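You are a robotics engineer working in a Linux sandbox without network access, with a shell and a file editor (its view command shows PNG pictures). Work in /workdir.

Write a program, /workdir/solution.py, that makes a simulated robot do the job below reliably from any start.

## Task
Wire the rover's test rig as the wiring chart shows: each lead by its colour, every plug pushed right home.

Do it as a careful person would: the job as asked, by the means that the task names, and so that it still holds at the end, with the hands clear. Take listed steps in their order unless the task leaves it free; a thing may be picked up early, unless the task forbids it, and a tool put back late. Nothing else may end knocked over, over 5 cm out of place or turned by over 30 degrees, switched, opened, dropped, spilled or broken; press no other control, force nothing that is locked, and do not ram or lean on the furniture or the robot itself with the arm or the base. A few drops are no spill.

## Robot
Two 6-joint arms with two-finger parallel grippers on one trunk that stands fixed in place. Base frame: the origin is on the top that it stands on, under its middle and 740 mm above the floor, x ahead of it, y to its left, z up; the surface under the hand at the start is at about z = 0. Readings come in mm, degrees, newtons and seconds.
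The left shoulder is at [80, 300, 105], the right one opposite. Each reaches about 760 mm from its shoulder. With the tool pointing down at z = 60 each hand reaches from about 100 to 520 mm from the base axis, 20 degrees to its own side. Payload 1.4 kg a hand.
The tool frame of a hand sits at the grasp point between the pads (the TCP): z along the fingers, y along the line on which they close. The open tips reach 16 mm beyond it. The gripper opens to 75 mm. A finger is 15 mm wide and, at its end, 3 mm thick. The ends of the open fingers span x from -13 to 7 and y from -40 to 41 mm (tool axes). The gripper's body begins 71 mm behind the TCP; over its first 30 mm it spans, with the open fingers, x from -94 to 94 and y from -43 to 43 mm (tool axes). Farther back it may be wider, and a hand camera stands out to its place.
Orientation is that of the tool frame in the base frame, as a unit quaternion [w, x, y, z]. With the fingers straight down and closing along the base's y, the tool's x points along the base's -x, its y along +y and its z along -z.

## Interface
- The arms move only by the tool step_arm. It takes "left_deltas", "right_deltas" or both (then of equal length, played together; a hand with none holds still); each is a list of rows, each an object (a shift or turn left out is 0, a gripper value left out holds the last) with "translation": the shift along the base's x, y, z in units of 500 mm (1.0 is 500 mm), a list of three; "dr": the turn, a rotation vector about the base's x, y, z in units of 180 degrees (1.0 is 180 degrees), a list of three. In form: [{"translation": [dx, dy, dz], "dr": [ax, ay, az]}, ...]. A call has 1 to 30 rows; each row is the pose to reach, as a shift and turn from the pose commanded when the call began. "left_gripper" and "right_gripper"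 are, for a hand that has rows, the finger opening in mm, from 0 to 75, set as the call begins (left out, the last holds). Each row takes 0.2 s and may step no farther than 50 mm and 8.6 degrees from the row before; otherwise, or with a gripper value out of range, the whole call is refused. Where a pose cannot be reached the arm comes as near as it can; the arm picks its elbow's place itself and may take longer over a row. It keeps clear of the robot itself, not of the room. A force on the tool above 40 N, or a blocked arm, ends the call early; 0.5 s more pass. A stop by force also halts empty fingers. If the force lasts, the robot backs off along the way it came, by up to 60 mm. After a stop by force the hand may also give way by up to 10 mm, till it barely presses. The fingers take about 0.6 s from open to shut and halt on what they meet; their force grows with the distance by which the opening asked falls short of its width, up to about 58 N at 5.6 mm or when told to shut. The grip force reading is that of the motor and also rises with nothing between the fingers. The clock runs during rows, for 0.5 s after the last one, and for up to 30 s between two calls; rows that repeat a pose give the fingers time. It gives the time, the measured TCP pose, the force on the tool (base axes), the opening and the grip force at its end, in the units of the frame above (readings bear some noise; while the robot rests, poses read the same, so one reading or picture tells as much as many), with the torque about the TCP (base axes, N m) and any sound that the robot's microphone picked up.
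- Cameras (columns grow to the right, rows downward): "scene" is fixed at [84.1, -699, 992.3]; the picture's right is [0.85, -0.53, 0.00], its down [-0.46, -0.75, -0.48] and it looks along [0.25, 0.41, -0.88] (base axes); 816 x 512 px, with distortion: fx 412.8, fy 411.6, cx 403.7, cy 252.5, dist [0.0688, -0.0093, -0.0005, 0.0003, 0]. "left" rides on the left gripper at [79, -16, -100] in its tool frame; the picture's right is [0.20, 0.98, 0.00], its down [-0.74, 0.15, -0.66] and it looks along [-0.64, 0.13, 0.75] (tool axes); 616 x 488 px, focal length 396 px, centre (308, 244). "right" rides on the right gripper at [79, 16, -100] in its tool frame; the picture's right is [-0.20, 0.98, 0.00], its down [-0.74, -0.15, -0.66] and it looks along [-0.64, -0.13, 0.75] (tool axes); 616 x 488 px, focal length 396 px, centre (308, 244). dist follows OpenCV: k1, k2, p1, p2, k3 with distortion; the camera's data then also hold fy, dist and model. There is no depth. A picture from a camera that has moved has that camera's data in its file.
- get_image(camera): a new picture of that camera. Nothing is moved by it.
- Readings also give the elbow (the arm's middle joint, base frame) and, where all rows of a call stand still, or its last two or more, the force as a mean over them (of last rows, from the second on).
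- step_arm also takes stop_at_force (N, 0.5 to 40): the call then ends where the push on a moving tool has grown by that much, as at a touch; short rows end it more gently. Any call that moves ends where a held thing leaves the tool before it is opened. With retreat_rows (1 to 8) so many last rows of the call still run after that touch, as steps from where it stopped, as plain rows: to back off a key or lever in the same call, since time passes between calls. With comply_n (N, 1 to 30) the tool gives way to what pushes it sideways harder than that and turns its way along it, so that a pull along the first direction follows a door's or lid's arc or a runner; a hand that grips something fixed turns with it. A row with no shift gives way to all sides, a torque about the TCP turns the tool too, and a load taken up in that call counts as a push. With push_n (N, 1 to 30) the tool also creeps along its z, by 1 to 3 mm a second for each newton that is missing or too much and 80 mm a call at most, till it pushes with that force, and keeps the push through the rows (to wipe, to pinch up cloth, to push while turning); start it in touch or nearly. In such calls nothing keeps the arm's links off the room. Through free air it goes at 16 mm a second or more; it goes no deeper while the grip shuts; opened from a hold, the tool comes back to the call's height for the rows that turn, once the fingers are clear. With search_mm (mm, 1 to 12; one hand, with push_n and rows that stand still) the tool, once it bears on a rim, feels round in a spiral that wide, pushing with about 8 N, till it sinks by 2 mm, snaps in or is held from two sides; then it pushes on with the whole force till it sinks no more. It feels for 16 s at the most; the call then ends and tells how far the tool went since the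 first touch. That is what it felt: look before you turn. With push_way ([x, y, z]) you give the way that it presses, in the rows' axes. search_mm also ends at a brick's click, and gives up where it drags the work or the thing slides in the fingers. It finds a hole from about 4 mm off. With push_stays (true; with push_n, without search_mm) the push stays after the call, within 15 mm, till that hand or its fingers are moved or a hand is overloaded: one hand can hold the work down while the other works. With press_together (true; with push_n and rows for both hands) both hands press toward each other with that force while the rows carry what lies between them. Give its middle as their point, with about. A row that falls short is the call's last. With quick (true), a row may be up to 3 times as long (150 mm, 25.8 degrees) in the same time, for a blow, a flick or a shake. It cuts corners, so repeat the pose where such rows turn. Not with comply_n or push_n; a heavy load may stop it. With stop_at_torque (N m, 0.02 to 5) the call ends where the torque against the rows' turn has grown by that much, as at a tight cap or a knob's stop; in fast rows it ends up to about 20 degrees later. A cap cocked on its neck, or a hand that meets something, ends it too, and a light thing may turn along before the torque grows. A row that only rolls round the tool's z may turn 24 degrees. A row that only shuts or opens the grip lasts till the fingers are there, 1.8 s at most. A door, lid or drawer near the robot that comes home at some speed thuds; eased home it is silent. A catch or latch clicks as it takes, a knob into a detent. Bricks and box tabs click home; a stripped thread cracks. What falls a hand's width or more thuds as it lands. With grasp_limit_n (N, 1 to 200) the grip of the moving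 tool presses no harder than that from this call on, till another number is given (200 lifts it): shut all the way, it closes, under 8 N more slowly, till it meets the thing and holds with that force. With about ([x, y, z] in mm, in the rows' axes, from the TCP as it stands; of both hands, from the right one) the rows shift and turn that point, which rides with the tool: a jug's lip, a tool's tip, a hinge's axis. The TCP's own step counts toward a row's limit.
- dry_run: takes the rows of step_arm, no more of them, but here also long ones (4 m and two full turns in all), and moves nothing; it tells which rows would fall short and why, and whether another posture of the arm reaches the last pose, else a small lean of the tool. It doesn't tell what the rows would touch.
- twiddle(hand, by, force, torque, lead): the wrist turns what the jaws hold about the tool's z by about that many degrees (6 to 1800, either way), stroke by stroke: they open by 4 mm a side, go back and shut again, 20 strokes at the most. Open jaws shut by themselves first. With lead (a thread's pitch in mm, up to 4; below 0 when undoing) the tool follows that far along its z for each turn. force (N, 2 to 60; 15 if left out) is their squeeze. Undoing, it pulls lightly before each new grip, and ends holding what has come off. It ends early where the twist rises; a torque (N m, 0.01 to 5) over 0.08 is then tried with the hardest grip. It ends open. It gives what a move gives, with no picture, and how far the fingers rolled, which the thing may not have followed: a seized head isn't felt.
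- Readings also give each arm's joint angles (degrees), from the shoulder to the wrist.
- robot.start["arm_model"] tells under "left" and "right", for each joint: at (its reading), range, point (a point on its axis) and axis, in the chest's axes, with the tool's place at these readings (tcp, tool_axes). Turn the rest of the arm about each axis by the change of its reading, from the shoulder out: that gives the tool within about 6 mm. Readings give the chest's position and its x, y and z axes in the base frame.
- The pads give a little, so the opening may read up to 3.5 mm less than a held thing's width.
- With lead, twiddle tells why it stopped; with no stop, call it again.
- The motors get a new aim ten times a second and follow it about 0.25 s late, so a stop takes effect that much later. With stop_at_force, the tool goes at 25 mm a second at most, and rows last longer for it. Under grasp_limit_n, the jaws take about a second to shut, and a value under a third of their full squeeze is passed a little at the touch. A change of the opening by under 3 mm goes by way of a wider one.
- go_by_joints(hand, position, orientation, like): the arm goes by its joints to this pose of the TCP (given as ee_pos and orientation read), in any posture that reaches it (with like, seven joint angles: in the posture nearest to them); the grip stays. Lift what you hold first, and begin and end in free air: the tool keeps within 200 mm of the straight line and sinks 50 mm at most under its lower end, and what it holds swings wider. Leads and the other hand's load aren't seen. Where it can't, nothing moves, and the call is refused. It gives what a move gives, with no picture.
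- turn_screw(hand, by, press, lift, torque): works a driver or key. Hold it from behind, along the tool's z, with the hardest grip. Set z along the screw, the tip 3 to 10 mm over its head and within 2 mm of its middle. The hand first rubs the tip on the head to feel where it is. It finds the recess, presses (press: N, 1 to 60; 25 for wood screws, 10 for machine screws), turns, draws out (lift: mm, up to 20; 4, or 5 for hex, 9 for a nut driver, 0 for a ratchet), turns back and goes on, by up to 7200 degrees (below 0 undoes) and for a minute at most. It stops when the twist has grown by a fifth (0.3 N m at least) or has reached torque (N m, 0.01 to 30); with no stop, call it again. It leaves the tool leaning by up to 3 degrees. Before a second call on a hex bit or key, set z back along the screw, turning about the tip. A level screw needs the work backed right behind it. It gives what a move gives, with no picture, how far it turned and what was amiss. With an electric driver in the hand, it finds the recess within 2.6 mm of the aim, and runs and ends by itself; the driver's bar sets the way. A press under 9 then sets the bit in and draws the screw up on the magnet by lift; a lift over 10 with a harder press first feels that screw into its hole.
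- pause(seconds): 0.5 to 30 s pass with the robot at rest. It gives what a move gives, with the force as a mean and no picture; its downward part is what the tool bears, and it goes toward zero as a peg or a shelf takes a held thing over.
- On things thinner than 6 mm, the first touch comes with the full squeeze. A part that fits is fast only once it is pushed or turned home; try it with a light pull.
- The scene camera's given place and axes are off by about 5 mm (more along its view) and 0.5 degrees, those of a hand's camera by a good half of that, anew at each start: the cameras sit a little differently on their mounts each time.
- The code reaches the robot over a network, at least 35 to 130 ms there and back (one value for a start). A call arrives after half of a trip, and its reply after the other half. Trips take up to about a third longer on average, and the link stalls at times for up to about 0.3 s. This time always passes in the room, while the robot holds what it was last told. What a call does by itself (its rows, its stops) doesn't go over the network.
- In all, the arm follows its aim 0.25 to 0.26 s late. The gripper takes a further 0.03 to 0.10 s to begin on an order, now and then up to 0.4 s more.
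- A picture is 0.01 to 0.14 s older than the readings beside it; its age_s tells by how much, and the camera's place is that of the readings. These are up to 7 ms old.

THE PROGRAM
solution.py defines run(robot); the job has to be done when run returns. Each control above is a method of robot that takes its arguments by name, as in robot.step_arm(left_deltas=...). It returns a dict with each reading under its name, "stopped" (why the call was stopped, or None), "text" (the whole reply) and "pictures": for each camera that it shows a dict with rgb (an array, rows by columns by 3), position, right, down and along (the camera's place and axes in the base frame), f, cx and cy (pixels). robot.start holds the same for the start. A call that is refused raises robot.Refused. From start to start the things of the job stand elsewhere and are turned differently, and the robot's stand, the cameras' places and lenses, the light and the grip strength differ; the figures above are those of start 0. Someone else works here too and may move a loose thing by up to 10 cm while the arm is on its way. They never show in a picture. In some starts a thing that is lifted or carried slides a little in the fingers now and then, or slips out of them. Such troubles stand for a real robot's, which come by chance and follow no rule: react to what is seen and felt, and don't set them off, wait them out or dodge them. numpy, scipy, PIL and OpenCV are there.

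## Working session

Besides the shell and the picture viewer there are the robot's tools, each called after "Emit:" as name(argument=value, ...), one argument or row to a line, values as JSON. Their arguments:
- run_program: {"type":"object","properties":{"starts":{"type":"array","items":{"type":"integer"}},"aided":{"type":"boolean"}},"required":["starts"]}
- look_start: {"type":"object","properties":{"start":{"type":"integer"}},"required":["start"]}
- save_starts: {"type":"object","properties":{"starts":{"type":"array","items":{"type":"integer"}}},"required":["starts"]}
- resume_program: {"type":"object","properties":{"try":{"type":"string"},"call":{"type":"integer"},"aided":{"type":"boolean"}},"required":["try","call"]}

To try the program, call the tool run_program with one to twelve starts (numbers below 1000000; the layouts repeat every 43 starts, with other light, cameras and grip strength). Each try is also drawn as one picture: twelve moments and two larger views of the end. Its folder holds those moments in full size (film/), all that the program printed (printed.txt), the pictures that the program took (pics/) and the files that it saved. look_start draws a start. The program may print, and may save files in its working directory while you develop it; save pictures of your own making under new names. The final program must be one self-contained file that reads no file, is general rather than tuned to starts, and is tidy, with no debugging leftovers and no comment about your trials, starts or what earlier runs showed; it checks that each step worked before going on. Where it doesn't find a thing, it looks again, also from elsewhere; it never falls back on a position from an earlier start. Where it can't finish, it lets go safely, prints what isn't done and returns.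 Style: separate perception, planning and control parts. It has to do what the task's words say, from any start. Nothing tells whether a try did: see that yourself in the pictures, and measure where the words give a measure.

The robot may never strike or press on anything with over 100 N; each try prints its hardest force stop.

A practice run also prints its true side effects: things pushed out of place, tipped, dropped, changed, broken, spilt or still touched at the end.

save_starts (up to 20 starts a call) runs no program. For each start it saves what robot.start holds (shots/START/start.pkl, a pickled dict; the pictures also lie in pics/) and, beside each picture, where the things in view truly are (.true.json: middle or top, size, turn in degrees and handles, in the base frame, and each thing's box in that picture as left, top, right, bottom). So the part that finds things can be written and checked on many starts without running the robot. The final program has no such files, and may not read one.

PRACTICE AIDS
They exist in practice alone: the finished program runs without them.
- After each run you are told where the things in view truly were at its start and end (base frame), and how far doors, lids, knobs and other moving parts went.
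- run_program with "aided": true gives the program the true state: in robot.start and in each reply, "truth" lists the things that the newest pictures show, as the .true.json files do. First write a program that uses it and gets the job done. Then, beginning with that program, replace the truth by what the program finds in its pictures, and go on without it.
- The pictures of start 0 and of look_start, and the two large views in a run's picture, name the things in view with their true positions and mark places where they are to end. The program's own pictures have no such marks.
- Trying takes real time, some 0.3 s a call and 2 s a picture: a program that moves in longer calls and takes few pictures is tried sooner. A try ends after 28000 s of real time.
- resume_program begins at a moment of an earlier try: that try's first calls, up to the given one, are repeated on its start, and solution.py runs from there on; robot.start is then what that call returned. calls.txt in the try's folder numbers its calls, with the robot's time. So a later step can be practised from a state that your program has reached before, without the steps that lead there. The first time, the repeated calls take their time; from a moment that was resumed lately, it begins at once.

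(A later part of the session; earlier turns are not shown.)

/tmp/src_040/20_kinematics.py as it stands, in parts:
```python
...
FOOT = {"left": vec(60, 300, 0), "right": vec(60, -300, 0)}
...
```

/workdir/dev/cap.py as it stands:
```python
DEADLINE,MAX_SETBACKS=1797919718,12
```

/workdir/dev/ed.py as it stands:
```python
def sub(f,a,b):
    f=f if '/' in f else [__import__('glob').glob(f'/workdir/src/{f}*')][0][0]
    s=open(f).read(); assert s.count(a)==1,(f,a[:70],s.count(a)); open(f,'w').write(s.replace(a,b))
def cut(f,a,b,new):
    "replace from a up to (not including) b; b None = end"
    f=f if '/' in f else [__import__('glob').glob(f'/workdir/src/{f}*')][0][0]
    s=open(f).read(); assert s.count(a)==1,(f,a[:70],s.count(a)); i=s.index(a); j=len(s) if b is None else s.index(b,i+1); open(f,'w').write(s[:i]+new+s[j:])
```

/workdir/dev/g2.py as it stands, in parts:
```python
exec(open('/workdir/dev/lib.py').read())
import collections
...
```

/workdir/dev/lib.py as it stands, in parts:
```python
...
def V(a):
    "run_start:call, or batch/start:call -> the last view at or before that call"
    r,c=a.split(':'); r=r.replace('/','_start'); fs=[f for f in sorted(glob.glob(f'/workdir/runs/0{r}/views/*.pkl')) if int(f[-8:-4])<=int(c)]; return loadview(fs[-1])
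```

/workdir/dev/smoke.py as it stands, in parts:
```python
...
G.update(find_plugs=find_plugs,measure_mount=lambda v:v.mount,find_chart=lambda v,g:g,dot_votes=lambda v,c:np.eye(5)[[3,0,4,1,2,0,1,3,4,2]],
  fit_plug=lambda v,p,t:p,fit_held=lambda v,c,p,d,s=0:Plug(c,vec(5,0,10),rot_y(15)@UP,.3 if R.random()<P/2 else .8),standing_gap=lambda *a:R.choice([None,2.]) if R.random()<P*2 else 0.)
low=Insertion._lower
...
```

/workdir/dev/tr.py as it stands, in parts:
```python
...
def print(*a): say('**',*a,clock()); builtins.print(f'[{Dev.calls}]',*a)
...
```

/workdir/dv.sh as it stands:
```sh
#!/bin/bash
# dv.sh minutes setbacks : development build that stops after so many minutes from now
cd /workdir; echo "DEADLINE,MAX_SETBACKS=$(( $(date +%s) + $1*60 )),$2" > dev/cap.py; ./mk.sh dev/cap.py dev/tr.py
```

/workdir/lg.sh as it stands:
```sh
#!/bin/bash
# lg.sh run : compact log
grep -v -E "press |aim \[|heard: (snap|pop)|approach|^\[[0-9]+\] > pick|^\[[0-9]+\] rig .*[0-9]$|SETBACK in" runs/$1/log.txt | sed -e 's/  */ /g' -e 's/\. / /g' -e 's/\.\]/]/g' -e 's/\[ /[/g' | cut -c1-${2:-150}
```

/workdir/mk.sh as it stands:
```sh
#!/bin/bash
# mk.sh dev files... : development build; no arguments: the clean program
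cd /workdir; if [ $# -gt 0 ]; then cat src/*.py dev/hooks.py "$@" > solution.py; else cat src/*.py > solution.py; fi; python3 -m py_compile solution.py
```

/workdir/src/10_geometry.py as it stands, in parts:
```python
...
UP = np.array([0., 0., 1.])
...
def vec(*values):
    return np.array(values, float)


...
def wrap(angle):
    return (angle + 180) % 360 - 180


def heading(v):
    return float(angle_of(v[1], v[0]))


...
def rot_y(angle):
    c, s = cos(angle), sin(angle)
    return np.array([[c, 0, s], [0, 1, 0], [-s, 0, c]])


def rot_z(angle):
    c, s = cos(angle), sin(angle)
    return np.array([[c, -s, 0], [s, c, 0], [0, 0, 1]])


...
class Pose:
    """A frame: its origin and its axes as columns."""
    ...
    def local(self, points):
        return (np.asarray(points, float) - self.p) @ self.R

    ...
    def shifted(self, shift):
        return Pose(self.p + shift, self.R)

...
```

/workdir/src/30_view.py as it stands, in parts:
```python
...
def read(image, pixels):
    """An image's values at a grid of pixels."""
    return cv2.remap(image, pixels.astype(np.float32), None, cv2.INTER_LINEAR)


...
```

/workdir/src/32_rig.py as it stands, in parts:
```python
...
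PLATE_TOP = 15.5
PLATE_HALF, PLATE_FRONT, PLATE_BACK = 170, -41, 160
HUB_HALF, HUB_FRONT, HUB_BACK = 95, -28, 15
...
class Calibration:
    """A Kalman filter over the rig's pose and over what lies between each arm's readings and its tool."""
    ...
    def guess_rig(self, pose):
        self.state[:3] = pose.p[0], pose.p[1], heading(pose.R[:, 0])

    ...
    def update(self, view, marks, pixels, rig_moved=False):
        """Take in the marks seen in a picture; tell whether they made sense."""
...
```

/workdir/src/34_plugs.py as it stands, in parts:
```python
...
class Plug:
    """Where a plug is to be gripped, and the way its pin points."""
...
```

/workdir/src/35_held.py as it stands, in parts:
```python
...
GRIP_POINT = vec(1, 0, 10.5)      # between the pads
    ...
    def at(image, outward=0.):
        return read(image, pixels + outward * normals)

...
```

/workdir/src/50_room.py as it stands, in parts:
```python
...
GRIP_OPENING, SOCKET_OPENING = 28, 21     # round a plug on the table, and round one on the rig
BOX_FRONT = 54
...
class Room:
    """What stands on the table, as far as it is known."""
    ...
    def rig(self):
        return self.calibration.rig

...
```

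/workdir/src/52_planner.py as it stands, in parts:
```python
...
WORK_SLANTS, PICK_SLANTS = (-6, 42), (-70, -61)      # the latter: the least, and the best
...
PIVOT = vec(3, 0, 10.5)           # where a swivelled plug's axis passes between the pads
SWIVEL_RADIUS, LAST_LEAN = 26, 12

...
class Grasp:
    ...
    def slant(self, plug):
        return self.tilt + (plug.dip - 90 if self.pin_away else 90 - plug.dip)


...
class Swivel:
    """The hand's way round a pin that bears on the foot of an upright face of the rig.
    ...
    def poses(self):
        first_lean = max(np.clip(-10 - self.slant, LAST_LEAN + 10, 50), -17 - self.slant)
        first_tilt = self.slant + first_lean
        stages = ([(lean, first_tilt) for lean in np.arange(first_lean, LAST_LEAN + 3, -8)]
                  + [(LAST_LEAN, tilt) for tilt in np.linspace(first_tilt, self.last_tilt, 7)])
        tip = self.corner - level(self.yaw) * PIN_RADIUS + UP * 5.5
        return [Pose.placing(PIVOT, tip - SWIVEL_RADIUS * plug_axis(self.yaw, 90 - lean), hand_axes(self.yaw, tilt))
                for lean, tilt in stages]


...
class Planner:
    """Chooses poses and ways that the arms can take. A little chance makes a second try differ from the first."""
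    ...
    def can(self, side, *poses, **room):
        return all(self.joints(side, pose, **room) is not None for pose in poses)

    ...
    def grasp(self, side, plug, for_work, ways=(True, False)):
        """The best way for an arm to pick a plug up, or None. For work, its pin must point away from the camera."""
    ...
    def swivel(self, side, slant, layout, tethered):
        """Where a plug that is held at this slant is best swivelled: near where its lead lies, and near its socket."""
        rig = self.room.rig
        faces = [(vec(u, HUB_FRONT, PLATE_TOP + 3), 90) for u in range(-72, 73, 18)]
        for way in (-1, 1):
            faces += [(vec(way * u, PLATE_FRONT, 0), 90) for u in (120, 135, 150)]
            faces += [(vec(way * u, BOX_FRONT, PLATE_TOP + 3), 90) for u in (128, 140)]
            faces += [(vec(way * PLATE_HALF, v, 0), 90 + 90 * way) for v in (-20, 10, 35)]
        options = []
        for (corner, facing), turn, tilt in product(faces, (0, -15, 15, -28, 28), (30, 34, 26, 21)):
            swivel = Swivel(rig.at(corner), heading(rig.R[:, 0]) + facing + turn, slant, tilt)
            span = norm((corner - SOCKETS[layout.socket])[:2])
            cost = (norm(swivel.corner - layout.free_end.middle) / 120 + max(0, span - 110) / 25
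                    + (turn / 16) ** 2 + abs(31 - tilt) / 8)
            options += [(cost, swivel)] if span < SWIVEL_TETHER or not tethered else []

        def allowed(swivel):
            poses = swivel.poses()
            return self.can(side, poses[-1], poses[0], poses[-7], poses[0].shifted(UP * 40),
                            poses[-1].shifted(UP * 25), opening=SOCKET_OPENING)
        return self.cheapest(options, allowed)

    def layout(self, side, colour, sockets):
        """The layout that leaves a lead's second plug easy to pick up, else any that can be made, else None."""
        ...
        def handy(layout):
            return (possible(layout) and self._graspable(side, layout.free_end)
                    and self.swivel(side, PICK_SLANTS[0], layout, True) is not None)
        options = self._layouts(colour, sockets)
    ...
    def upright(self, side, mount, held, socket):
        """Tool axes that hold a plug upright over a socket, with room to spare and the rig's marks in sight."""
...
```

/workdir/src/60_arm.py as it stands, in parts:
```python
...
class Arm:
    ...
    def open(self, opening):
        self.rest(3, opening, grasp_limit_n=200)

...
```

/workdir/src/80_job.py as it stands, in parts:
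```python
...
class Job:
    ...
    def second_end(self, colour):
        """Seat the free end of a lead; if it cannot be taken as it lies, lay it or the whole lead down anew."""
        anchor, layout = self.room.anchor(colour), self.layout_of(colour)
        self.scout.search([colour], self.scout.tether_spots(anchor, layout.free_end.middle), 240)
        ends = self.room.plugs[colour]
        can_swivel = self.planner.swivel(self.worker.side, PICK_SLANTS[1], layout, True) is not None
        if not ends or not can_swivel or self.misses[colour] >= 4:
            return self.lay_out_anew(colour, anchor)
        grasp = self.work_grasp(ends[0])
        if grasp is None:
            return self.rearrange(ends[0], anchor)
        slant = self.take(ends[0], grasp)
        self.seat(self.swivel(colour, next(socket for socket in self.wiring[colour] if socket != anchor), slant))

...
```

```bash
cd /workdir && grep -h "^\[[0-9]*\] rig " runs/043_start{15,17,26}/log.txt | head -20; cat > dev/p2.py <<'EOF'
exec(open('/workdir/dev/lib.py').read())
WIRING=dict(yellow=(0,7),white=(2,8),green=(3,6),red=(1,5),blue=(4,9))
RIGS=pickle.load(open('/workdir/dev/rigs.pkl','rb'))
for s in (15,17,26):
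    l=[l for l in open(f'/workdir/runs/043_start{s}/log.txt') if '] rig [' in l][0]; a=l.split('rig [')[1]; p=[float(x) for x in a.split(']')[0].split()]; RIGS[s]=(p[0],p[1],float(a.split(']')[1].split()[0]))
MOUNT={'right':V('43/12:85').mount,'left':V('43/15:85').mount}
for s in sys.argv[1:]:
    x,y,yaw=RIGS[abs(int(s))]
    if s[0]=='-': y,yaw=-y,-180-yaw
    cal=Calibration(); cal.guess_rig(Pose(vec(x,y,0),rot_z(yaw))); room=Room(cal); P=Planner(room); W='right' if y<0 else 'left'
    room.chart=room.likely_chart; out=[]; mount=MOUNT[W]
    I=lambda p:','.join('%d'%x for x in cal.rig.local(p)[:2].round())
    S=lambda sw: sw and f"{I(sw.corner)}/{round(wrap(sw.yaw-yaw))}/{sw.last_tilt}"
    for c,ss in WIRING.items():
        t=time.time(); L=P.layout(W,c,ss); t=time.time()-t
        if L is None: out.append(c+' None'); room.seated.update({k:c for k in ss}); continue
        ups=[P.upright(W,mount,Plug(c,GRIP_POINT,rot_y(a)@UP),L.socket) is not None for a in (0,15,30)]
        s0=P.swivel(W,-61,L,False)
        room.seated[L.socket]=c; g=P.grasp(W,L.free_end,True); sw=g and P.swivel(W,g.slant(L.free_end),L,True); o=[k for k in ss if k!=L.socket][0]
        ups+=[P.upright(W,mount,Plug(c,GRIP_POINT,rot_y(a)@UP),o) is not None for a in (0,15,30)]; room.seated[o]=c
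        out.append(f"{c[0]}{L.socket} ({I(L.free_end.middle)}) t{g and g.tilt} {S(s0)} {S(sw)} {'' if all(ups) else ''.join('01'[u] for u in ups)} {t:.0f}s".replace("'",''))
    print(s,W[0],'foot',I(FOOT[W]),' | '.join(out),flush=True)
EOF
export OMP_NUM_THREADS=1; (timeout 500 python3 dev/p2.py 15 17 26 8 28 21 3 37 > /tmp/p2a.txt 2>&1 &) ; timeout 500 python3 dev/p2.py 13 12 42 9 0 5 20 4 > /tmp/p2b.txt 2>&1; sleep 20; cat /tmp/p2a.txt /tmp/p2b.txt
```

```text
[22] rig [238.8 169.9   0. ] -70 left t35 w58 c9
[442] rig [239.6 172.    0. ] -69
[448] rig [239.6 172.3   0. ] -69
[454] rig [239.5 172.8   0. ] -69
[460] rig [239.9 173.2   0. ] -68
[825] rig [239.3 172.8   0. ] -69
[853] rig [169.7 124.2   0. ] -81
[882] rig [85.6 49.2  0. ] -84
[909] rig [72.  35.1  0. ] -75
[915] rig [71.9 35.3  0. ] -75
[979] rig [71.9 34.6  0. ] -75
[1041] rig [71.7 34.5  0. ] -75
[1101] rig [69.5 35.9  0. ] -76
[22] rig [236.2 189.9   0. ] -86 left t35 w48 c11
[612] rig [241.3 193.4   0. ] -84
[637] rig [241.1 193.7   0. ] -84
[761] rig [240.  192.9   0. ] -85
[808] rig [240.  192.9   0. ] -85
[838] rig [240.  192.9   0. ] -85
[850] rig [240.  192.9   0. ] -85
15 l foot -183,-124 y0 (-252,108) t28 -170,10/0/30 -36,-28/90/30  0s | w8 (271,38) t28 72,-28/90/30 72,-28/90/30  0s | g3 (244,32) t28 135,-41/90/30 135,-41/90/30  0s | r1 (-216,108) t28 -36,-28/90/30 72,-28/90/30  12s | b9 (327,4) t28 150,-41/90/30 150,-41/90/30  0s
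17 l foot -122,-168 y0 (-277,47) t28 -170,10/15/30 -36,-28/90/30  0s | w8 (268,24) t28 72,-28/90/30 72,-28/90/30  0s | g3 (245,16) t28 72,-28/90/30 72,-28/90/30  4s | r1 (136,-120) t28 72,-28/90/30 72,-28/90/30  12s | b9 (334,24) t28 72,-28/90/30 72,-28/90/30  0s
13 r foot 38,-235 y0 (-277,47) t28 -150,-41/90/30 -150,-41/90/30  0s | w8 (268,24) t28 150,-41/90/30 150,-41/90/30  0s | g6 (-266,17) t28 -36,-28/90/30 -36,-28/90/30  0s | r5 (-318,-15) t28 -150,-41/90/30 -120,-41/90/30  0s | b9 (334,24) t28 150,-41/90/30 150,-41/90/30  0s
12 r foot 133,-207 y0 (-282,9) t28 -150,-41/90/30 -150,-41/90/30  0s | w8 (268,24) t28 54,-28/90/30 170,10/-180/26  0s | g6 (-266,17) t28 -36,-28/90/30 -36,-28/90/30  0s | r5 (-332,17) t28 -150,-41/90/30 -120,-41/90/30  0s | b9 (334,24) t28 170,10/-180/26 170,10/-180/26  0s
42 r foot 15,-205 y0 (-270,70) t28 -150,-41/90/30 -150,-41/90/30  0s | w8 (261,4) t28 135,-41/90/30 135,-41/90/30  0s | g6 (-261,4) t28 -120,-41/90/30 -120,-41/90/30  0s | r5 (-327,4) t28 -150,-41/90/30 -150,-41/90/30  0s | b9 (327,4) t28 150,-41/90/30 135,-41/90/30  0s
9 r foot 199,-156 y0 (-282,-7) t28 -150,-41/90/30 -150,-41/90/30  0s | w8 (276,75) t28 170,10/-180/30 170,10/-180/30  0s | g6 (-261,4) t28 -36,-28/90/30 -36,-28/90/30  0s | r5 (-311,-27) t28 -135,-41/90/30 -150,-41/90/30  0s | b4 (270,70) t28 170,10/-180/30 120,-41/75/30  0s
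0 r foot 39,-224 y0 (-280,28) t28 -150,-41/90/30 -150,-41/90/30  0s | w8 (262,7) t28 150,-41/90/30 150,-41/90/30  0s | g6 (-260,1) t28 -36,-28/90/34 -36,-28/90/30  0s | r5 (-340,110) t28 -150,-41/90/30 -120,-41/90/30  0s | b4 (282,-3) t28 150,-41/90/30 150,-41/90/30  0s
5 r foot 32,-245 y0 (-275,55) t28 -150,-41/90/30 -150,-41/90/30  0s | w8 (266,17) t28 135,-41/90/30 135,-41/90/30  0s | g6 (-275,60) t28 -36,-28/90/30 -36,-28/90/30  0s | r5 (-321,-9) t28 -150,-41/90/30 -135,-41/90/30  0s | b4 (282,9) t28 150,-41/90/30 135,-41/90/30  0s
20 r foot 104,-256 y0 (-278,40) t28 -150,-41/90/30 -150,-41/90/30  0s | w8 (270,31) t28 72,-28/90/30 72,-28/90/30  0s | g6 (-263,11) t28 -120,-41/90/30 -36,-28/90/30  0s | r5 (-329,11) t28 -135,-41/90/30 -150,-41/90/30  0s | b4 (281,24) t28 170,10/-180/26 150,-41/105/30  0s
4 r foot 36,-205 y0 (-278,40) t28 -150,-41/90/30 -150,-41/90/30  0s | w8 (270,31) t28 150,-41/90/30 150,-41/90/30  0s | g6 (-263,11) t28 -120,-41/90/30 -120,-41/90/30  0s | r5 (-329,11) t28 -150,-41/90/30 -150,-41/90/30  0s | b9 (324,-3) t28 150,-41/90/30 150,-41/90/30  0s
```

```bash
sleep 60; cat /tmp/p2a.txt; ps aux | grep p2.py | head -3
```

```text
15 l foot -183,-124 y0 (-252,108) t28 -170,10/0/30 -36,-28/90/30  0s | w8 (271,38) t28 72,-28/90/30 72,-28/90/30  0s | g3 (244,32) t28 135,-41/90/30 135,-41/90/30  0s | r1 (-216,108) t28 -36,-28/90/30 72,-28/90/30  12s | b9 (327,4) t28 150,-41/90/30 150,-41/90/30  0s
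17 l foot -122,-168 y0 (-277,47) t28 -170,10/15/30 -36,-28/90/30  0s | w8 (268,24) t28 72,-28/90/30 72,-28/90/30  0s | g3 (245,16) t28 72,-28/90/30 72,-28/90/30  4s | r1 (136,-120) t28 72,-28/90/30 72,-28/90/30  12s | b9 (334,24) t28 72,-28/90/30 72,-28/90/30  0s
26 l foot -103,-218 y0 (-282,9) t28 -170,-20/15/30 -36,-28/90/30  0s | w8 (268,24) t28 72,-28/90/30 72,-28/90/30  0s | g3 (245,16) t28 120,-41/90/30 120,-41/90/30  9s | r1 (-244,-29) t28 -36,-28/90/30 72,-28/90/30  19s | b4 (281,16) t28 120,-41/90/30 120,-41/90/30  0s
8 l foot -137,-157 y0 (-278,40) t28 -170,10/15/30 -36,-28/90/30  0s | w8 (270,31) t28 72,-28/90/30 72,-28/90/30  1s | g3 (246,-14) t28 135,-41/90/30 135,-41/90/30  7s | r1 (140,-115) t28 72,-28/90/30 72,-28/90/30  21s | b4 (282,-14) t28 150,-41/90/30 150,-41/90/30  0s
28 l foot -32,-218 y0 (-280,28) t28 -150,-41/90/30 -150,-41/90/30  0s | w8 (262,7) t28 54,-28/90/30 72,-28/90/30  0s | g6 (-271,35) t28 -150,-41/90/30 -150,-41/90/30  0s | r5 (-326,1) t28 -150,-41/90/30 -150,-41/90/30  0s | b9 (328,7) t28 135,-41/90/30 150,-41/90/30  0s
21 r foot 103,-180 y0 (-260,93) t28 -72,-28/90/30 -36,-28/90/30  1s | w8 (266,17) t28 170,10/165/30 170,10/165/30  0s | g6 (-275,98) t28 -36,-28/90/30 -36,-28/90/30  1s | r1 (-224,93) t28 -36,-28/90/30 -120,-41/105/30  1s | b4 (282,9) t28 170,10/165/30 170,10/152/30  0s
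3 r foot 216,-165 y0 (-282,-3) t28 -135,-41/90/30 -150,-41/90/30  0s | w8 (276,72) t28 170,10/-180/30 170,10/-180/30  0s | g6 (-262,7) t28 -36,-28/90/30 -120,-41/90/30  0s | r5 (-294,-52) t28 -135,-41/90/30 -150,-41/90/30  0s | b9 (337,35) t28 170,-20/-180/30 170,10/-180/30  0s
agent    10569  0.0  0.0   7696  3288 ?        S    06:57   0:00 timeout 500 python3 dev/p2.py 15 17 26 8 28 21 3 37
agent    10592  0.0  0.0   4320  2628 ?        S    06:59   0:00 grep p2.py
```

```bash
cd /workdir && cat > dev/p3.py <<'EOF'
exec(open('/workdir/dev/p2.py').read().split('for s in sys.argv')[0])
for s in sys.argv[1:]:
    x,y,yaw=RIGS[abs(int(s))]
    if s[0]=='-': y,yaw=-y,-180-yaw
    cal=Calibration(); cal.guess_rig(Pose(vec(x,y,0),rot_z(yaw))); room=Room(cal); P=Planner(room); W='right' if y<0 else 'left'
    room.chart=room.likely_chart; rig=room.rig
    faces = [(vec(u, HUB_FRONT, PLATE_TOP + 3), 90) for u in range(-72, 73, 18)]
    for way in (-1, 1):
        faces += [(vec(way * u, PLATE_FRONT, 0), 90) for u in (120, 135, 150)]
        faces += [(vec(way * u, BOX_FRONT, PLATE_TOP + 3), 90) for u in (128, 140)]
        faces += [(vec(way * PLATE_HALF, v, 0), 90 + 90 * way) for v in (-20, 10, 35)]
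    for seated in ([],[0,7,2,8,3,6],[0,7,2,8,3,6,5]):
      room.seated={k:'red' for k in seated}
      for slant in (-70,-61):
        out=[]
        for corner,facing in faces:
            ok=[]
            for turn in (0,-15,15,-28,28):
                for tilt in (30,34,26,21):
                    ps=Swivel(rig.at(corner),yaw+facing+turn,slant,tilt).poses()
                    if P.can(W,ps[-1],ps[0],ps[-7],ps[0].shifted(UP*40),ps[-1].shifted(UP*25),opening=SOCKET_OPENING): ok.append(turn); break
            if ok: out.append('%d,%d:%s'%(*corner[:2],'/'.join(map(str,ok))))
        print(s,len(seated),slant,' '.join(out),flush=True)
EOF
OMP_NUM_THREADS=1 python3 dev/p3.py 17 15
```

```text
17 0 -70 -170,-20:15/28 -170,10:0/15 120,-41:-15/-28 135,-41:0/-15/15/-28 150,-41:0/-15/15/-28/28
17 0 -61 -72,-28:15/28 -54,-28:15/28 -36,-28:0/15/28 -18,-28:0/15/28 0,-28:0/-15/15/28 18,-28:0/-15/15/28 36,-28:0/-15/15/-28/28 54,-28:0/-15/15/-28/28 72,-28:0/-15/15/-28/28 -170,-20:15/28 -170,10:0/15/28 120,-41:0/-15/-28 135,-41:0/-15/15/-28/28 150,-41:0/-15/15/-28/28
17 6 -70 120,-41:-15/-28 135,-41:0/-15/15/-28 150,-41:0/-15/15/-28/28
17 6 -61 -36,-28:0 72,-28:0/-15/-28 -170,-20:15 -170,10:28 120,-41:0/-15/-28 135,-41:0/-15/15/-28/28 150,-41:0/-15/15/-28/28
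17 7 -70 120,-41:-15/-28 135,-41:0/-15/15/-28 150,-41:0/-15/15/-28/28
17 7 -61 -36,-28:0 72,-28:0/-15/-28 -170,-20:15 120,-41:0/-15/-28 135,-41:0/-15/15/-28/28 150,-41:0/-15/15/-28/28
15 0 -70 -170,10:0/-15/15 120,-41:-15/-28 135,-41:0/-15/15/-28 150,-41:0/-15/15/-28/28
15 0 -61 -72,-28:0/-15/15/28 -54,-28:0/-15/15/28 -36,-28:0/-15/15/-28/28 -18,-28:0/-15/15/-28/28 0,-28:0/-15/15/-28/28 18,-28:0/-15/15/-28/28 36,-28:0/-15/15/-28/28 54,-28:0/-15/15/-28/28 72,-28:0/-15/15/-28/28 -170,10:0/-15/15/28 120,-41:0/-15/-28 135,-41:0/-15/15/-28/28 150,-41:0/-15/15/-28/28
15 6 -70 120,-41:-15/-28 135,-41:0/-15/15/-28 150,-41:0/-15/15/-28/28
15 6 -61 -36,-28:0 72,-28:0/-15/-28 -170,10:28 120,-41:0/-15/-28 135,-41:0/-15/15/-28/28 150,-41:0/-15/15/-28/28
15 7 -70 120,-41:-15/-28 135,-41:0/-15/15/-28 150,-41:0/-15/15/-28/28
15 7 -61 -36,-28:0 72,-28:0/-15/-28 120,-41:0/-15/-28 135,-41:0/-15/15/-28/28 150,-41:0/-15/15/-28/28
```

```bash
cd /workdir && cat > /tmp/e46.py <<'EOF'
import sys; sys.path.insert(0,'/workdir/dev')
from ed import *
sub('52',"first_lean = max(np.clip(-10 - self.slant, LAST_LEAN + 10, 50), -17 - self.slant)","first_lean = max(FIRST_TILT - self.slant, LAST_LEAN + 10)")
sub('52',"SWIVEL_RADIUS, LAST_LEAN = 26, 12","SWIVEL_RADIUS, FIRST_TILT, LAST_LEAN = 26, -11, 12")
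EOF
python3 /tmp/e46.py; OMP_NUM_THREADS=1 python3 dev/p3.py 17 15 26 8
```

```text
17 0 -70 -170,-20:15/28 -170,10:0/15/28 120,-41:-15/-28 135,-41:0/-15/15/-28/28 150,-41:0/-15/15/-28/28
17 0 -61 -72,-28:15/28 -54,-28:15/28 -36,-28:0/15/28 -18,-28:0/15/28 0,-28:0/-15/15/28 18,-28:0/-15/15/28 36,-28:0/-15/15/-28/28 54,-28:0/-15/15/-28/28 72,-28:0/-15/15/-28/28 -170,-20:15/28 -170,10:0/15/28 120,-41:0/-15/-28 135,-41:0/-15/15/-28/28 150,-41:0/-15/15/-28/28
17 6 -70 -170,-20:15 -170,10:28 120,-41:-15/-28 135,-41:0/-15/15/-28/28 150,-41:0/-15/15/-28/28
17 6 -61 -36,-28:0 72,-28:0/-15/-28 -170,-20:15 -170,10:28 120,-41:0/-15/-28 135,-41:0/-15/15/-28/28 150,-41:0/-15/15/-28/28
17 7 -70 -170,-20:15 120,-41:-15/-28 135,-41:0/-15/15/-28/28 150,-41:0/-15/15/-28/28
17 7 -61 -36,-28:0 72,-28:0/-15/-28 -170,-20:15 120,-41:0/-15/-28 135,-41:0/-15/15/-28/28 150,-41:0/-15/15/-28/28
15 0 -70 -170,10:0/-15/15/28 120,-41:-15/-28 135,-41:0/-15/15/-28/28 150,-41:0/-15/15/-28/28
15 0 -61 -72,-28:0/-15/15/28 -54,-28:0/-15/15/28 -36,-28:0/-15/15/-28/28 -18,-28:0/-15/15/-28/28 0,-28:0/-15/15/-28/28 18,-28:0/-15/15/-28/28 36,-28:0/-15/15/-28/28 54,-28:0/-15/15/-28/28 72,-28:0/-15/15/-28/28 -170,10:0/-15/15/28 120,-41:0/-15/-28 135,-41:0/-15/15/-28/28 150,-41:0/-15/15/-28/28
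15 6 -70 -170,10:28 120,-41:-15/-28 135,-41:0/-15/15/-28/28 150,-41:0/-15/15/-28/28
15 6 -61 -36,-28:0 72,-28:0/-15/-28 -170,10:28 120,-41:0/-15/-28 135,-41:0/-15/15/-28/28 150,-41:0/-15/15/-28/28
15 7 -70 120,-41:-15/-28 135,-41:0/-15/15/-28/28 150,-41:0/-15/15/-28/28
15 7 -61 -36,-28:0 72,-28:0/-15/-28 120,-41:0/-15/-28 135,-41:0/-15/15/-28/28 150,-41:0/-15/15/-28/28
26 0 -70 -150,-41:-28 -170,-20:15/28 -170,10:0/15/28 120,-41:-15/-28 135,-41:0/-15/15/-28/28 150,-41:0/-15/15/-28/28
26 0 -61 -72,-28:15/28 -54,-28:15/28 -36,-28:0/15/28 -18,-28:0/15/28 0,-28:0/-15/15/28 18,-28:0/-15/15/-28/28 36,-28:0/-15/15/-28/28 54,-28:0/-15/15/-28/28 72,-28:0/-15/15/-28/28 -150,-41:-28 -170,-20:15/28 -170,10:0/15/28 120,-41:0/-15/-28 135,-41:0/-15/15/-28/28 150,-41:0/-15/15/-28/28
26 6 -70 -170,-20:15 -170,10:28 120,-41:-15/-28 135,-41:0/-15/15/-28/28 150,-41:0/-15/15/-28/28
26 6 -61 -36,-28:0 72,-28:0/-15/-28 -170,-20:15 -170,10:28 120,-41:0/-15/-28 135,-41:0/-15/15/-28/28 150,-41:0/-15/15/-28/28
26 7 -70 -170,-20:15 120,-41:-15/-28 135,-41:0/-15/15/-28/28 150,-41:0/-15/15/-28/28
26 7 -61 -36,-28:0 72,-28:0/-15/-28 -170,-20:15 120,-41:0/-15/-28 135,-41:0/-15/15/-28/28 150,-41:0/-15/15/-28/28
8 0 -70 -170,-20:15/28 -170,10:0/15/28 120,-41:-15/-28 135,-41:0/-15/15/-28/28 150,-41:0/-15/15/-28/28
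8 0 -61 -72,-28:15/28 -54,-28:0/15/28 -36,-28:0/15/28 -18,-28:0/-15/15/28 0,-28:0/-15/15/28 18,-28:0/-15/15/-28/28 36,-28:0/-15/15/-28/28 54,-28:0/-15/15/-28/28 72,-28:0/-15/15/-28/28 -170,-20:15/28 -170,10:0/15/28 120,-41:0/-15/-28 135,-41:0/-15/15/-28/28 150,-41:0/-15/15/-28/28
8 6 -70 -170,-20:15 -170,10:28 120,-41:-15/-28 135,-41:0/-15/15/-28/28 150,-41:0/-15/15/-28/28
8 6 -61 -36,-28:0 72,-28:0/-15/-28 -170,-20:15 -170,10:28 120,-41:0/-15/-28 135,-41:0/-15/15/-28/28 150,-41:0/-15/15/-28/28
8 7 -70 -170,-20:15 120,-41:-15/-28 135,-41:0/-15/15/-28/28 150,-41:0/-15/15/-28/28
8 7 -61 -36,-28:0 72,-28:0/-15/-28 -170,-20:15 120,-41:0/-15/-28 135,-41:0/-15/15/-28/28 150,-41:0/-15/15/-28/28
```

```bash
cd /workdir && cat > /tmp/e47.py <<'EOF'
import sys; sys.path.insert(0,'/workdir/dev')
from ed import *
sub('52',"""            swivel = Swivel(rig.at(corner), heading(rig.R[:, 0]) + facing + turn, slant, tilt)
""","""            least = PICK_SLANTS[1 if corner[2] else 0]      # over the plate, the fingers cannot begin any lower
            swivel = Swivel(rig.at(corner), heading(rig.R[:, 0]) + facing + turn, max(slant, least), tilt)
""")
sub('80',"PICK_SLANTS[1], layout, True","PICK_SLANTS[0], layout, True")
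EOF
python3 /tmp/e47.py; export OMP_NUM_THREADS=1; (timeout 500 python3 dev/p2.py 15 17 26 8 28 -21 -3 -37 > /tmp/p2a.txt 2>&1 &) ; timeout 500 python3 dev/p2.py 21 37 19 34 25 -42 -9 -0 -12 > /tmp/p2b.txt 2>&1; sleep 20; cat /tmp/p2a.txt /tmp/p2b.txt
```

```text
15 l foot -183,-124 y0 (-252,108) t28 -170,10/0/30 -36,-28/90/30  0s | w8 (271,38) t28 72,-28/90/30 72,-28/90/30  0s | g3 (244,32) t28 135,-41/90/30 135,-41/90/30  0s | r5 (-337,38) t28 -36,-28/90/30 -36,-28/90/30  1s | b9 (327,4) t28 135,-41/90/30 150,-41/90/30  0s
17 l foot -122,-168 y0 (-277,47) t28 -170,10/15/30 -36,-28/90/30  0s | w8 (268,24) t28 72,-28/90/30 72,-28/90/30  0s | g6 (-266,17) t28 -36,-28/90/30 -36,-28/90/30  0s | r5 (-332,17) t28 -170,-20/15/26 -170,-20/15/26  0s | b4 (281,16) t28 72,-28/90/30 120,-41/75/30  0s
26 l foot -103,-218 y0 (-282,9) t28 -170,-20/15/30 -170,-20/15/30  0s | w8 (268,24) t28 72,-28/90/30 72,-28/90/30  0s | g6 (-266,17) t28 -36,-28/90/30 -36,-28/90/30  0s | r5 (-332,17) t28 -170,-20/15/30 -170,-20/15/30  0s | b9 (334,24) t28 120,-41/90/30 120,-41/90/30  0s
8 l foot -137,-157 y0 (-278,40) t28 -170,10/15/30 -170,-20/15/30  0s | w8 (270,31) t28 72,-28/90/30 72,-28/90/30  0s | g6 (-273,46) t28 -36,-28/90/30 -36,-28/90/30  0s | r5 (-329,11) t28 -170,-20/15/30 -170,-20/15/30  0s | b4 (281,24) t28 150,-41/90/30 150,-41/90/30  0s
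28 l foot -32,-218 y0 (-280,28) t28 -150,-41/90/30 -150,-41/90/30  0s | w8 (262,7) t28 54,-28/90/30 72,-28/90/30  0s | g6 (-271,35) t28 -150,-41/90/30 -150,-41/90/30  0s | r5 (-326,1) t28 -150,-41/90/30 -150,-41/90/30  0s | b9 (328,7) t28 135,-41/90/30 150,-41/90/30  0s
-21 l foot -103,-180 y0 (-282,9) t28 -170,10/15/30 -18,-28/90/30  0s | w8 (275,98) t28 72,-28/90/30 72,-28/90/30  0s | g6 (-266,17) t28 -170,-20/15/26 -170,-20/15/26  1s | r5 (-318,-15) t28 -170,-20/15/26 -170,-20/15/26  0s | b4 (260,93) t28 72,-28/90/30 120,-41/75/30  0s
-3 l foot -216,-165 y0 (-271,67) t28 -170,-20/0/30 -120,-41/90/30  0s | w8 (262,7) t28 72,-28/90/30 72,-28/90/30  0s | g6 (-276,72) t28 -36,-28/90/30 -36,-28/90/30  0s | r5 (-337,35) t28 -170,-20/15/30 -120,-41/90/30  0s | b4 (279,36) t28 135,-41/90/30 150,-41/90/30  0s
-37 l foot -10,-207 y0 (-282,12) t28 -150,-41/90/30 -150,-41/90/30  0s | w8 (267,21) t28 72,-28/90/34 72,-28/90/30  0s | g6 (-267,21) t28 -135,-41/90/30 -150,-41/90/30  0s | r5 (-333,21) t28 -135,-41/90/30 -135,-41/90/30  0s | b4 (276,51) t28 150,-41/90/30 150,-41/90/30  0s
21 r foot 103,-180 y0 (-260,93) t28 -72,-28/90/30 -36,-28/90/30  0s | w8 (266,17) t28 170,10/165/30 170,10/165/30  0s | g6 (-275,98) t28 -36,-28/90/30 -36,-28/90/30  0s | r1 (-224,93) t28 -36,-28/90/30 -120,-41/105/30  1s | b4 (282,9) t28 170,10/165/30 170,-20/165/26  0s
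37 r foot 10,-207 y0 (-262,89) t28 -150,-41/90/30 -150,-41/90/30  0s | w8 (267,21) t28 135,-41/90/30 135,-41/90/30  0s | g6 (-267,21) t28 -120,-41/90/30 -120,-41/90/30  0s | r5 (-322,171) t28 -150,-41/90/30 -150,-41/90/30  0s | b9 (333,21) t28 150,-41/90/30 135,-41/90/30  0s
19 r foot 194,-147 y0 (-282,5) t28 -150,-41/90/30 -150,-41/90/30  0s | w8 (275,102) t28 170,10/-180/30 170,10/-180/30  0s | g6 (-265,14) t28 -120,-41/90/30 -36,-28/90/30  0s | r5 (-331,14) t28 -150,-41/90/30 -150,-41/90/30  0s | b9 (341,64) t28 170,10/-180/30 170,-20/-180/30  0s
34 r foot 129,-173 y0 (-270,70) t28 -72,-28/90/30 -36,-28/90/30  0s | w8 (271,38) t28 36,-28/90/30 36,-28/90/30  0s | g6 (-261,4) t28 -36,-28/90/30 -36,-28/90/30  0s | r5 (-337,38) t28 -120,-41/90/21 -120,-41/90/21  0s | b4 (280,32) t28 170,10/165/30 170,-20/165/30  0s
25 r foot 38,-208 y0 (-274,59) t28 -150,-41/90/30 -150,-41/90/30  0s | w8 (265,14) t28 150,-41/90/30 150,-41/90/30  0s | g6 (-269,28) t28 -120,-41/90/30 -36,-28/90/30  0s | r5 (-335,28) t28 -135,-41/90/30 -150,-41/90/30  0s | b4 (282,5) t28 150,-41/90/30 150,-41/90/30  0s
-42 l foot -15,-205 y0 (-282,-7) t28 -135,-41/90/30 -150,-41/90/30  0s | w8 (261,4) t28 72,-28/90/34 72,-28/90/30  0s | g6 (-261,4) t28 -135,-41/90/30 -135,-41/90/30  0s | r5 (-337,38) t28 -135,-41/90/30 -150,-41/90/30  0s | b9 (327,4) t28 150,-41/90/30 135,-41/90/30  0s
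-9 l foot -199,-156 y0 (-252,108) t28 -170,10/0/30 -36,-28/90/30  0s | w8 (271,38) t28 54,-28/90/30 72,-28/90/30  0s | g6 (-276,75) t28 -36,-28/90/30 -36,-28/90/30  0s | r5 (-337,38) t28 -170,-20/15/30 -170,-20/15/30  0s | b4 (280,32) t28 150,-41/90/30 150,-41/90/30  0s
-0 l foot -39,-224 y0 (-282,-3) t28 -150,-41/90/30 -150,-41/90/30  0s | w8 (271,35) t28 72,-28/90/30 72,-28/90/30  0s | g6 (-262,7) t28 -150,-41/90/30 -150,-41/90/30  0s | r5 (-338,42) t28 -150,-41/90/30 -150,-41/90/30  0s | b4 (280,28) t28 150,-41/90/30 150,-41/90/30  0s
-12 l foot -133,-207 y0 (-275,55) t28 -170,10/0/26 -170,-20/15/30  0s | w8 (266,17) t28 54,-28/90/30 72,-28/90/30  0s | g6 (-268,24) t28 -36,-28/90/30 -36,-28/90/30  0s | r5 (-321,-9) t28 -170,-20/15/30 -170,-20/15/30  0s | b9 (318,-15) t28 150,-41/90/30 150,-41/90/30  0s
```

```bash
cd /workdir && sed -i 's/standing_gap=lambda \*a:R.choice(\[None,2.\]) if R.random()<P\*2 else 0.)/gap_evidence=lambda *a:0,standing_gap=lambda *a:R.choice([None,1.5,3.]) if R.random()<P*2 else 0.)/' dev/smoke.py && ./dv.sh 80 14 && export OMP_NUM_THREADS=1 && (timeout 550 python3 dev/smoke.py 1 .1 > /tmp/s1.txt 2>&1 &) ; timeout 550 python3 dev/smoke.py 2 .2 > /tmp/s2.txt 2>&1; tail -n 25 /tmp/s1.txt /tmp/s2.txt; grep -c sweep /tmp/smoke/log.txt
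```

```text
==> /tmp/s1.txt <==

==> /tmp/s2.txt <==
  File "solution.py", line 2220, in first_end
    self.seat(self.swivel(colour, layout.socket, slant))
    ~~~~~~~~~^^^^^^^^^^^^^^^^^^^^^^^^^^^^^^^^^^^^^^^^^^^
  File "solution.py", line 2317, in seat
    self.reseat(colour, socket)
    ~~~~~~~~~~~^^^^^^^^^^^^^^^^
  File "solution.py", line 2405, in g
    try: r=f(self,*a,**k)
           ~^^^^^^^^^^^^^
  File "solution.py", line 2323, in reseat
    insertion.sweep(self.SWEEPS[(self.sweeps[socket] - 1) % len(self.SWEEPS)])
    ~~~~~~~~~~~~~~~^^^^^^^^^^^^^^^^^^^^^^^^^^^^^^^^^^^^^^^^^^^^^^^^^^^^^^^^^^^
  File "solution.py", line 2405, in g
    try: r=f(self,*a,**k)
           ~^^^^^^^^^^^^^
  File "solution.py", line 1964, in sweep
    if not self._lower(tip, self._read(tip)[2] - 14):
           ~~~~~~~~~~~^^^^^^^^^^^^^^^^^^^^^^^^^^^^^^
  File "solution.py", line 2440, in g
    r=f(self,*a,**k); fn(self,r,*a); return r
                      ~~^^^^^^^^^^^
  File "solution.py", line 2475, in <lambda>
    after(Insertion,'_lower',lambda s,r,tip,floor: say('    ',s.note,'lower',r,'%.1f'%(s._read(tip)[2]-floor)) if r else setattr(s,'note',s.note+' lag %.1f'%(s.arm.command-s.arm.joints)[1]))
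                                                              ^^^^^^
AttributeError: 'Insertion' object has no attribute 'note'
1
```

```bash
cd /workdir && echo "Insertion.note=''" >> dev/tr.py; sed -n 60,186p src/32*; tail -3 /tmp/s1.txt; ./lg.sh 043_start12 170 | awk -F'[][]' '$2>=500 && $2<=620'; grep -n "^5[45][0-9]" runs/043_start12/calls.txt | head -30
```

```text
    miss = np.abs(seen[a[sound], None] + factor[sound, None] * (model - model[a[sound], None]) - seen)
    best = miss[np.argmax(np.clip(1 - (miss / tolerance) ** 2, 0, 1).sum(axis=1))]
    return list({index[i]: candidates[i] for i in np.argsort(-best) if best[i] < tolerance}.values())


class RigMarks:
    """Finds the socket rings, and the printed labels once it has seen them."""

    def __init__(self):
        self.labels = {}

    def learn(self, view, rig):
        """Keep each label's look from the sharpest picture that shows it whole."""
        for i, middle in enumerate(LABELS):
            points = rig.at(middle + LABEL_GRID)
            if view.sample(view.clear, points).min() < 1:
                continue
            area = abs(cv2.contourArea(view.project(points[[0, 0, -1, -1], [0, -1, -1, 0]]).astype(np.float32)))
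            if area > self.labels.get(i, (0, None))[0]:
                self.labels[i] = area, view.sample(view.grey, points)

    def find(self, view, rig, reach):
        """The marks seen within `reach` of where they are expected: their indices and pixels."""
        corner = vec(-165 - reach, -32 - reach, TOP)
        size = int((330 + 2 * reach) / CELL), int((127 + 2 * reach) / CELL)
        grey, clear = (view.top_view(image, Pose(rig.at(corner), rig.R), CELL, size)
                       for image in (view.grey, view.clear))
        rings = [corner + vec(*cell, 0) * CELL for cell in peaks(ring_score(grey) * (clear > 0.99), 8, 20, 0.05)]
        candidates = [(i, spot) for i, socket in enumerate(SOCKETS) for spot in rings if norm(spot - socket) < reach]
        half = np.array(LABEL_GRID.shape[1::-1]) // 2
        for i, (_, label) in self.labels.items():
            middle = np.round((LABELS[i] - corner)[:2] / CELL).astype(int)
            low = middle - half - int(reach / CELL)
            high = middle + half + int(reach / CELL) + 1
            match = cv2.matchTemplate(grey[low[1]:high[1], low[0]:high[0]], label, cv2.TM_CCOEFF_NORMED)
            for col, row in peaks(match, 8, 1 if reach < 20 else 4, 0.8 if reach < 20 else 0.6):
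                spot = corner + np.r_[(fine_peak(match, col, row) + low + half) * CELL, 0]
                if view.sample(view.clear, rig.at(spot + LABEL_GRID)).mean() > 0.97:
                    candidates.append((len(SOCKETS) + i, spot))
        if reach < 20:
            found = consensus(candidates, 2) or [(i, spot) for i, spot in candidates if i >= len(SOCKETS)]
        else:
            found = consensus(candidates, 5)
        spots = [ring_middle(view, rig, spot) if i < len(SOCKETS) else spot for i, spot in found]
        return np.array([i for i, _ in found], int), view.project(rig.at(np.reshape(spots, (-1, 3))))


class Calibration:
    """A Kalman filter over the rig's pose and over what lies between each arm's readings and its tool."""

    OFFSET, SLACK, FOOT_SHIFT, FOOT_TURN, TOOL_SHIFT, TOOL_TURN = (
        slice(0, 6), slice(6, 12), slice(12, 15), slice(15, 18), slice(18, 21), slice(21, 24))
    ARM_SPREAD = np.r_[2, 1.5, 2, 2.5, 2.5, 3, [0.22] * 6, [5] * 3, [0.7] * 3, [2.5] * 3, [0.4] * 3]
    RIG_SPREAD = vec(150, 150, 30)
    ARM = {"left": np.arange(3, 27), "right": np.arange(27, 51)}
    PIXEL_NOISE = 0.3

    def __init__(self):
        self.state = np.zeros(51)
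        self.covariance = np.diag(np.r_[self.RIG_SPREAD, self.ARM_SPREAD, self.ARM_SPREAD] ** 2)
        self.last_joints = {side: np.zeros(6) for side in SIDES}

    @property
    def rig(self):
        return self._rig(self.state)

    def guess_rig(self, pose):
        self.state[:3] = pose.p[0], pose.p[1], heading(pose.R[:, 0])

    def tool(self, side, joints, state=None):
        """The tool's true pose at these joint readings."""
        foot, offset, tool = self._errors(side, self.state if state is None else state)
        return foot @ forward(side, joints + offset) @ tool

    def joints(self, side, pose):
        """The joint readings at which the tool truly has this pose, or None."""
        foot, offset, tool = self._errors(side, self.state)
        q = inverse(side, foot.inverse() @ pose @ tool.inverse())
        return None if q is None else q - offset

    def update(self, view, marks, pixels, rig_moved=False):
        """Take in the marks seen in a picture; tell whether they made sense."""
        used = np.r_[0, 1, 2, self.ARM[view.side]]
        state, covariance = self._aged(view, rig_moved)

        def predict(x):
            camera = self.tool(view.side, view.joints, x) @ view.mount
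            return view.project(self._rig(x).at(MARKS[marks]), camera).ravel()

        x, noise = state.copy(), np.full(2 * len(marks), self.PIXEL_NOISE)
        for step in range(5):
            expected = predict(x)
            miss = pixels.ravel() - expected
            if step > 1:
                noise = self.PIXEL_NOISE * np.maximum(1, np.linalg.norm(miss.reshape(-1, 2), axis=1) / 0.6).repeat(2)
            slope = np.zeros((len(miss), len(x)))
            slope[:, used] = np.array([(predict(x + 0.01 * np.eye(len(x))[i]) - expected) / 0.01 for i in used]).T
            gain = covariance @ slope.T @ np.linalg.inv(slope @ covariance @ slope.T + np.diag(noise ** 2))
            x = state + gain @ (miss + slope @ (x - state))
        change = (x - state)[used]
        surprise = change @ np.linalg.solve(covariance[np.ix_(used, used)], change)
        if np.median(np.abs(pixels.ravel() - predict(x))) > 1 or surprise > 150:
            return False
        self.state, self.covariance = x, covariance - gain @ slope @ covariance
        self.last_joints[view.side] = view.joints
        return True

    def _aged(self, view, rig_moved):
        """The estimate before a picture: the joints' slack is drawn anew as they move, and the rig may creep."""
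        slack = self.ARM[view.side][self.SLACK]
        kept = np.ones(len(self.state))
        kept[slack] = 0.9 * np.exp(-np.abs(view.joints - self.last_joints[view.side]) / 2)
        fresh = np.zeros(len(self.state))
        fresh[slack] = (1 - kept[slack] ** 2) * self.ARM_SPREAD[self.SLACK] ** 2
        fresh[:3] = (self.RIG_SPREAD if rig_moved else vec(0.3, 0.3, 0.1)) ** 2
        return self.state * kept, self.covariance * np.outer(kept, kept) + np.diag(fresh)

    @staticmethod
    def _rig(state):
        return Pose(vec(state[0], state[1], 0), rot_z(state[2]))

    def _errors(self, side, state):
        x = state[self.ARM[side]]
        foot = Pose.placing(FOOT[side], FOOT[side] + x[self.FOOT_SHIFT], rot(x[self.FOOT_TURN]))
        return foot, x[self.OFFSET] + x[self.SLACK], Pose(x[self.TOOL_SHIFT], rot(x[self.TOOL_TURN]))


[501] < pick [yellow[287 75 15] rig[-264 -16] y50 d20 s0.67 G(right t14 away)] 1s
[501] swivel S([-150 -41 0] y-6 a-56 t34)
[522] sits True slant 16.2 s 13.6 x 1.8 y 0.1 sc 0.79
[549] PUSH True yellow TILT SENSOR slant 16.8 s 14.1 x 1.4 y 0.0 sc 0.78 t892 w1680 c97
[552] gap yellow 1.25 true y2.5 y0.5 w1.5 w0.5 g0.5 g0.5
[554] gap yellow 1.25 true y2.5 y0.5 w1.5 w0.5 g0.5
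[566] gap yellow 2.25 true y3.5 y0.5 w1.5 w0.5 g0.5
[568] gap yellow 2.25 true y3.5 y0.5 w1.5 w0.5 g0.5
[582] gap yellow 2.25 true y3.5 y0.5 w1.5 w0.5 g0.5
[583] > unplug right yellow 7
[585] gap yellow 2.0 true y3.5 y0.5 w1.5 w0.5 g0.5
[594] < unplug yellow[1 0 10] rig[-162 -294] y0 d-78 s1.00 1s
540:540 881.1 s step_arm
541:541 882.1 s step_arm
542:542 883.2 s step_arm
543:543 884.2 s step_arm
544:544 885.5 s step_arm
545:545 886.8 s step_arm
546:546 888.0 s step_arm
547:547 889.3 s step_arm
548:548 890.6 s step_arm
549:549 891.9 s step_arm
550:550 893.5 s step_arm
551:551 895.1 s step_arm
552:552 895.2 s get_image
553:553 897.4 s step_arm
554:554 897.5 s get_image
555:555 899.3 s step_arm
556:556 901.0 s step_arm
557:557 902.6 s step_arm
558:558 904.3 s step_arm
559:559 905.5 s step_arm
```

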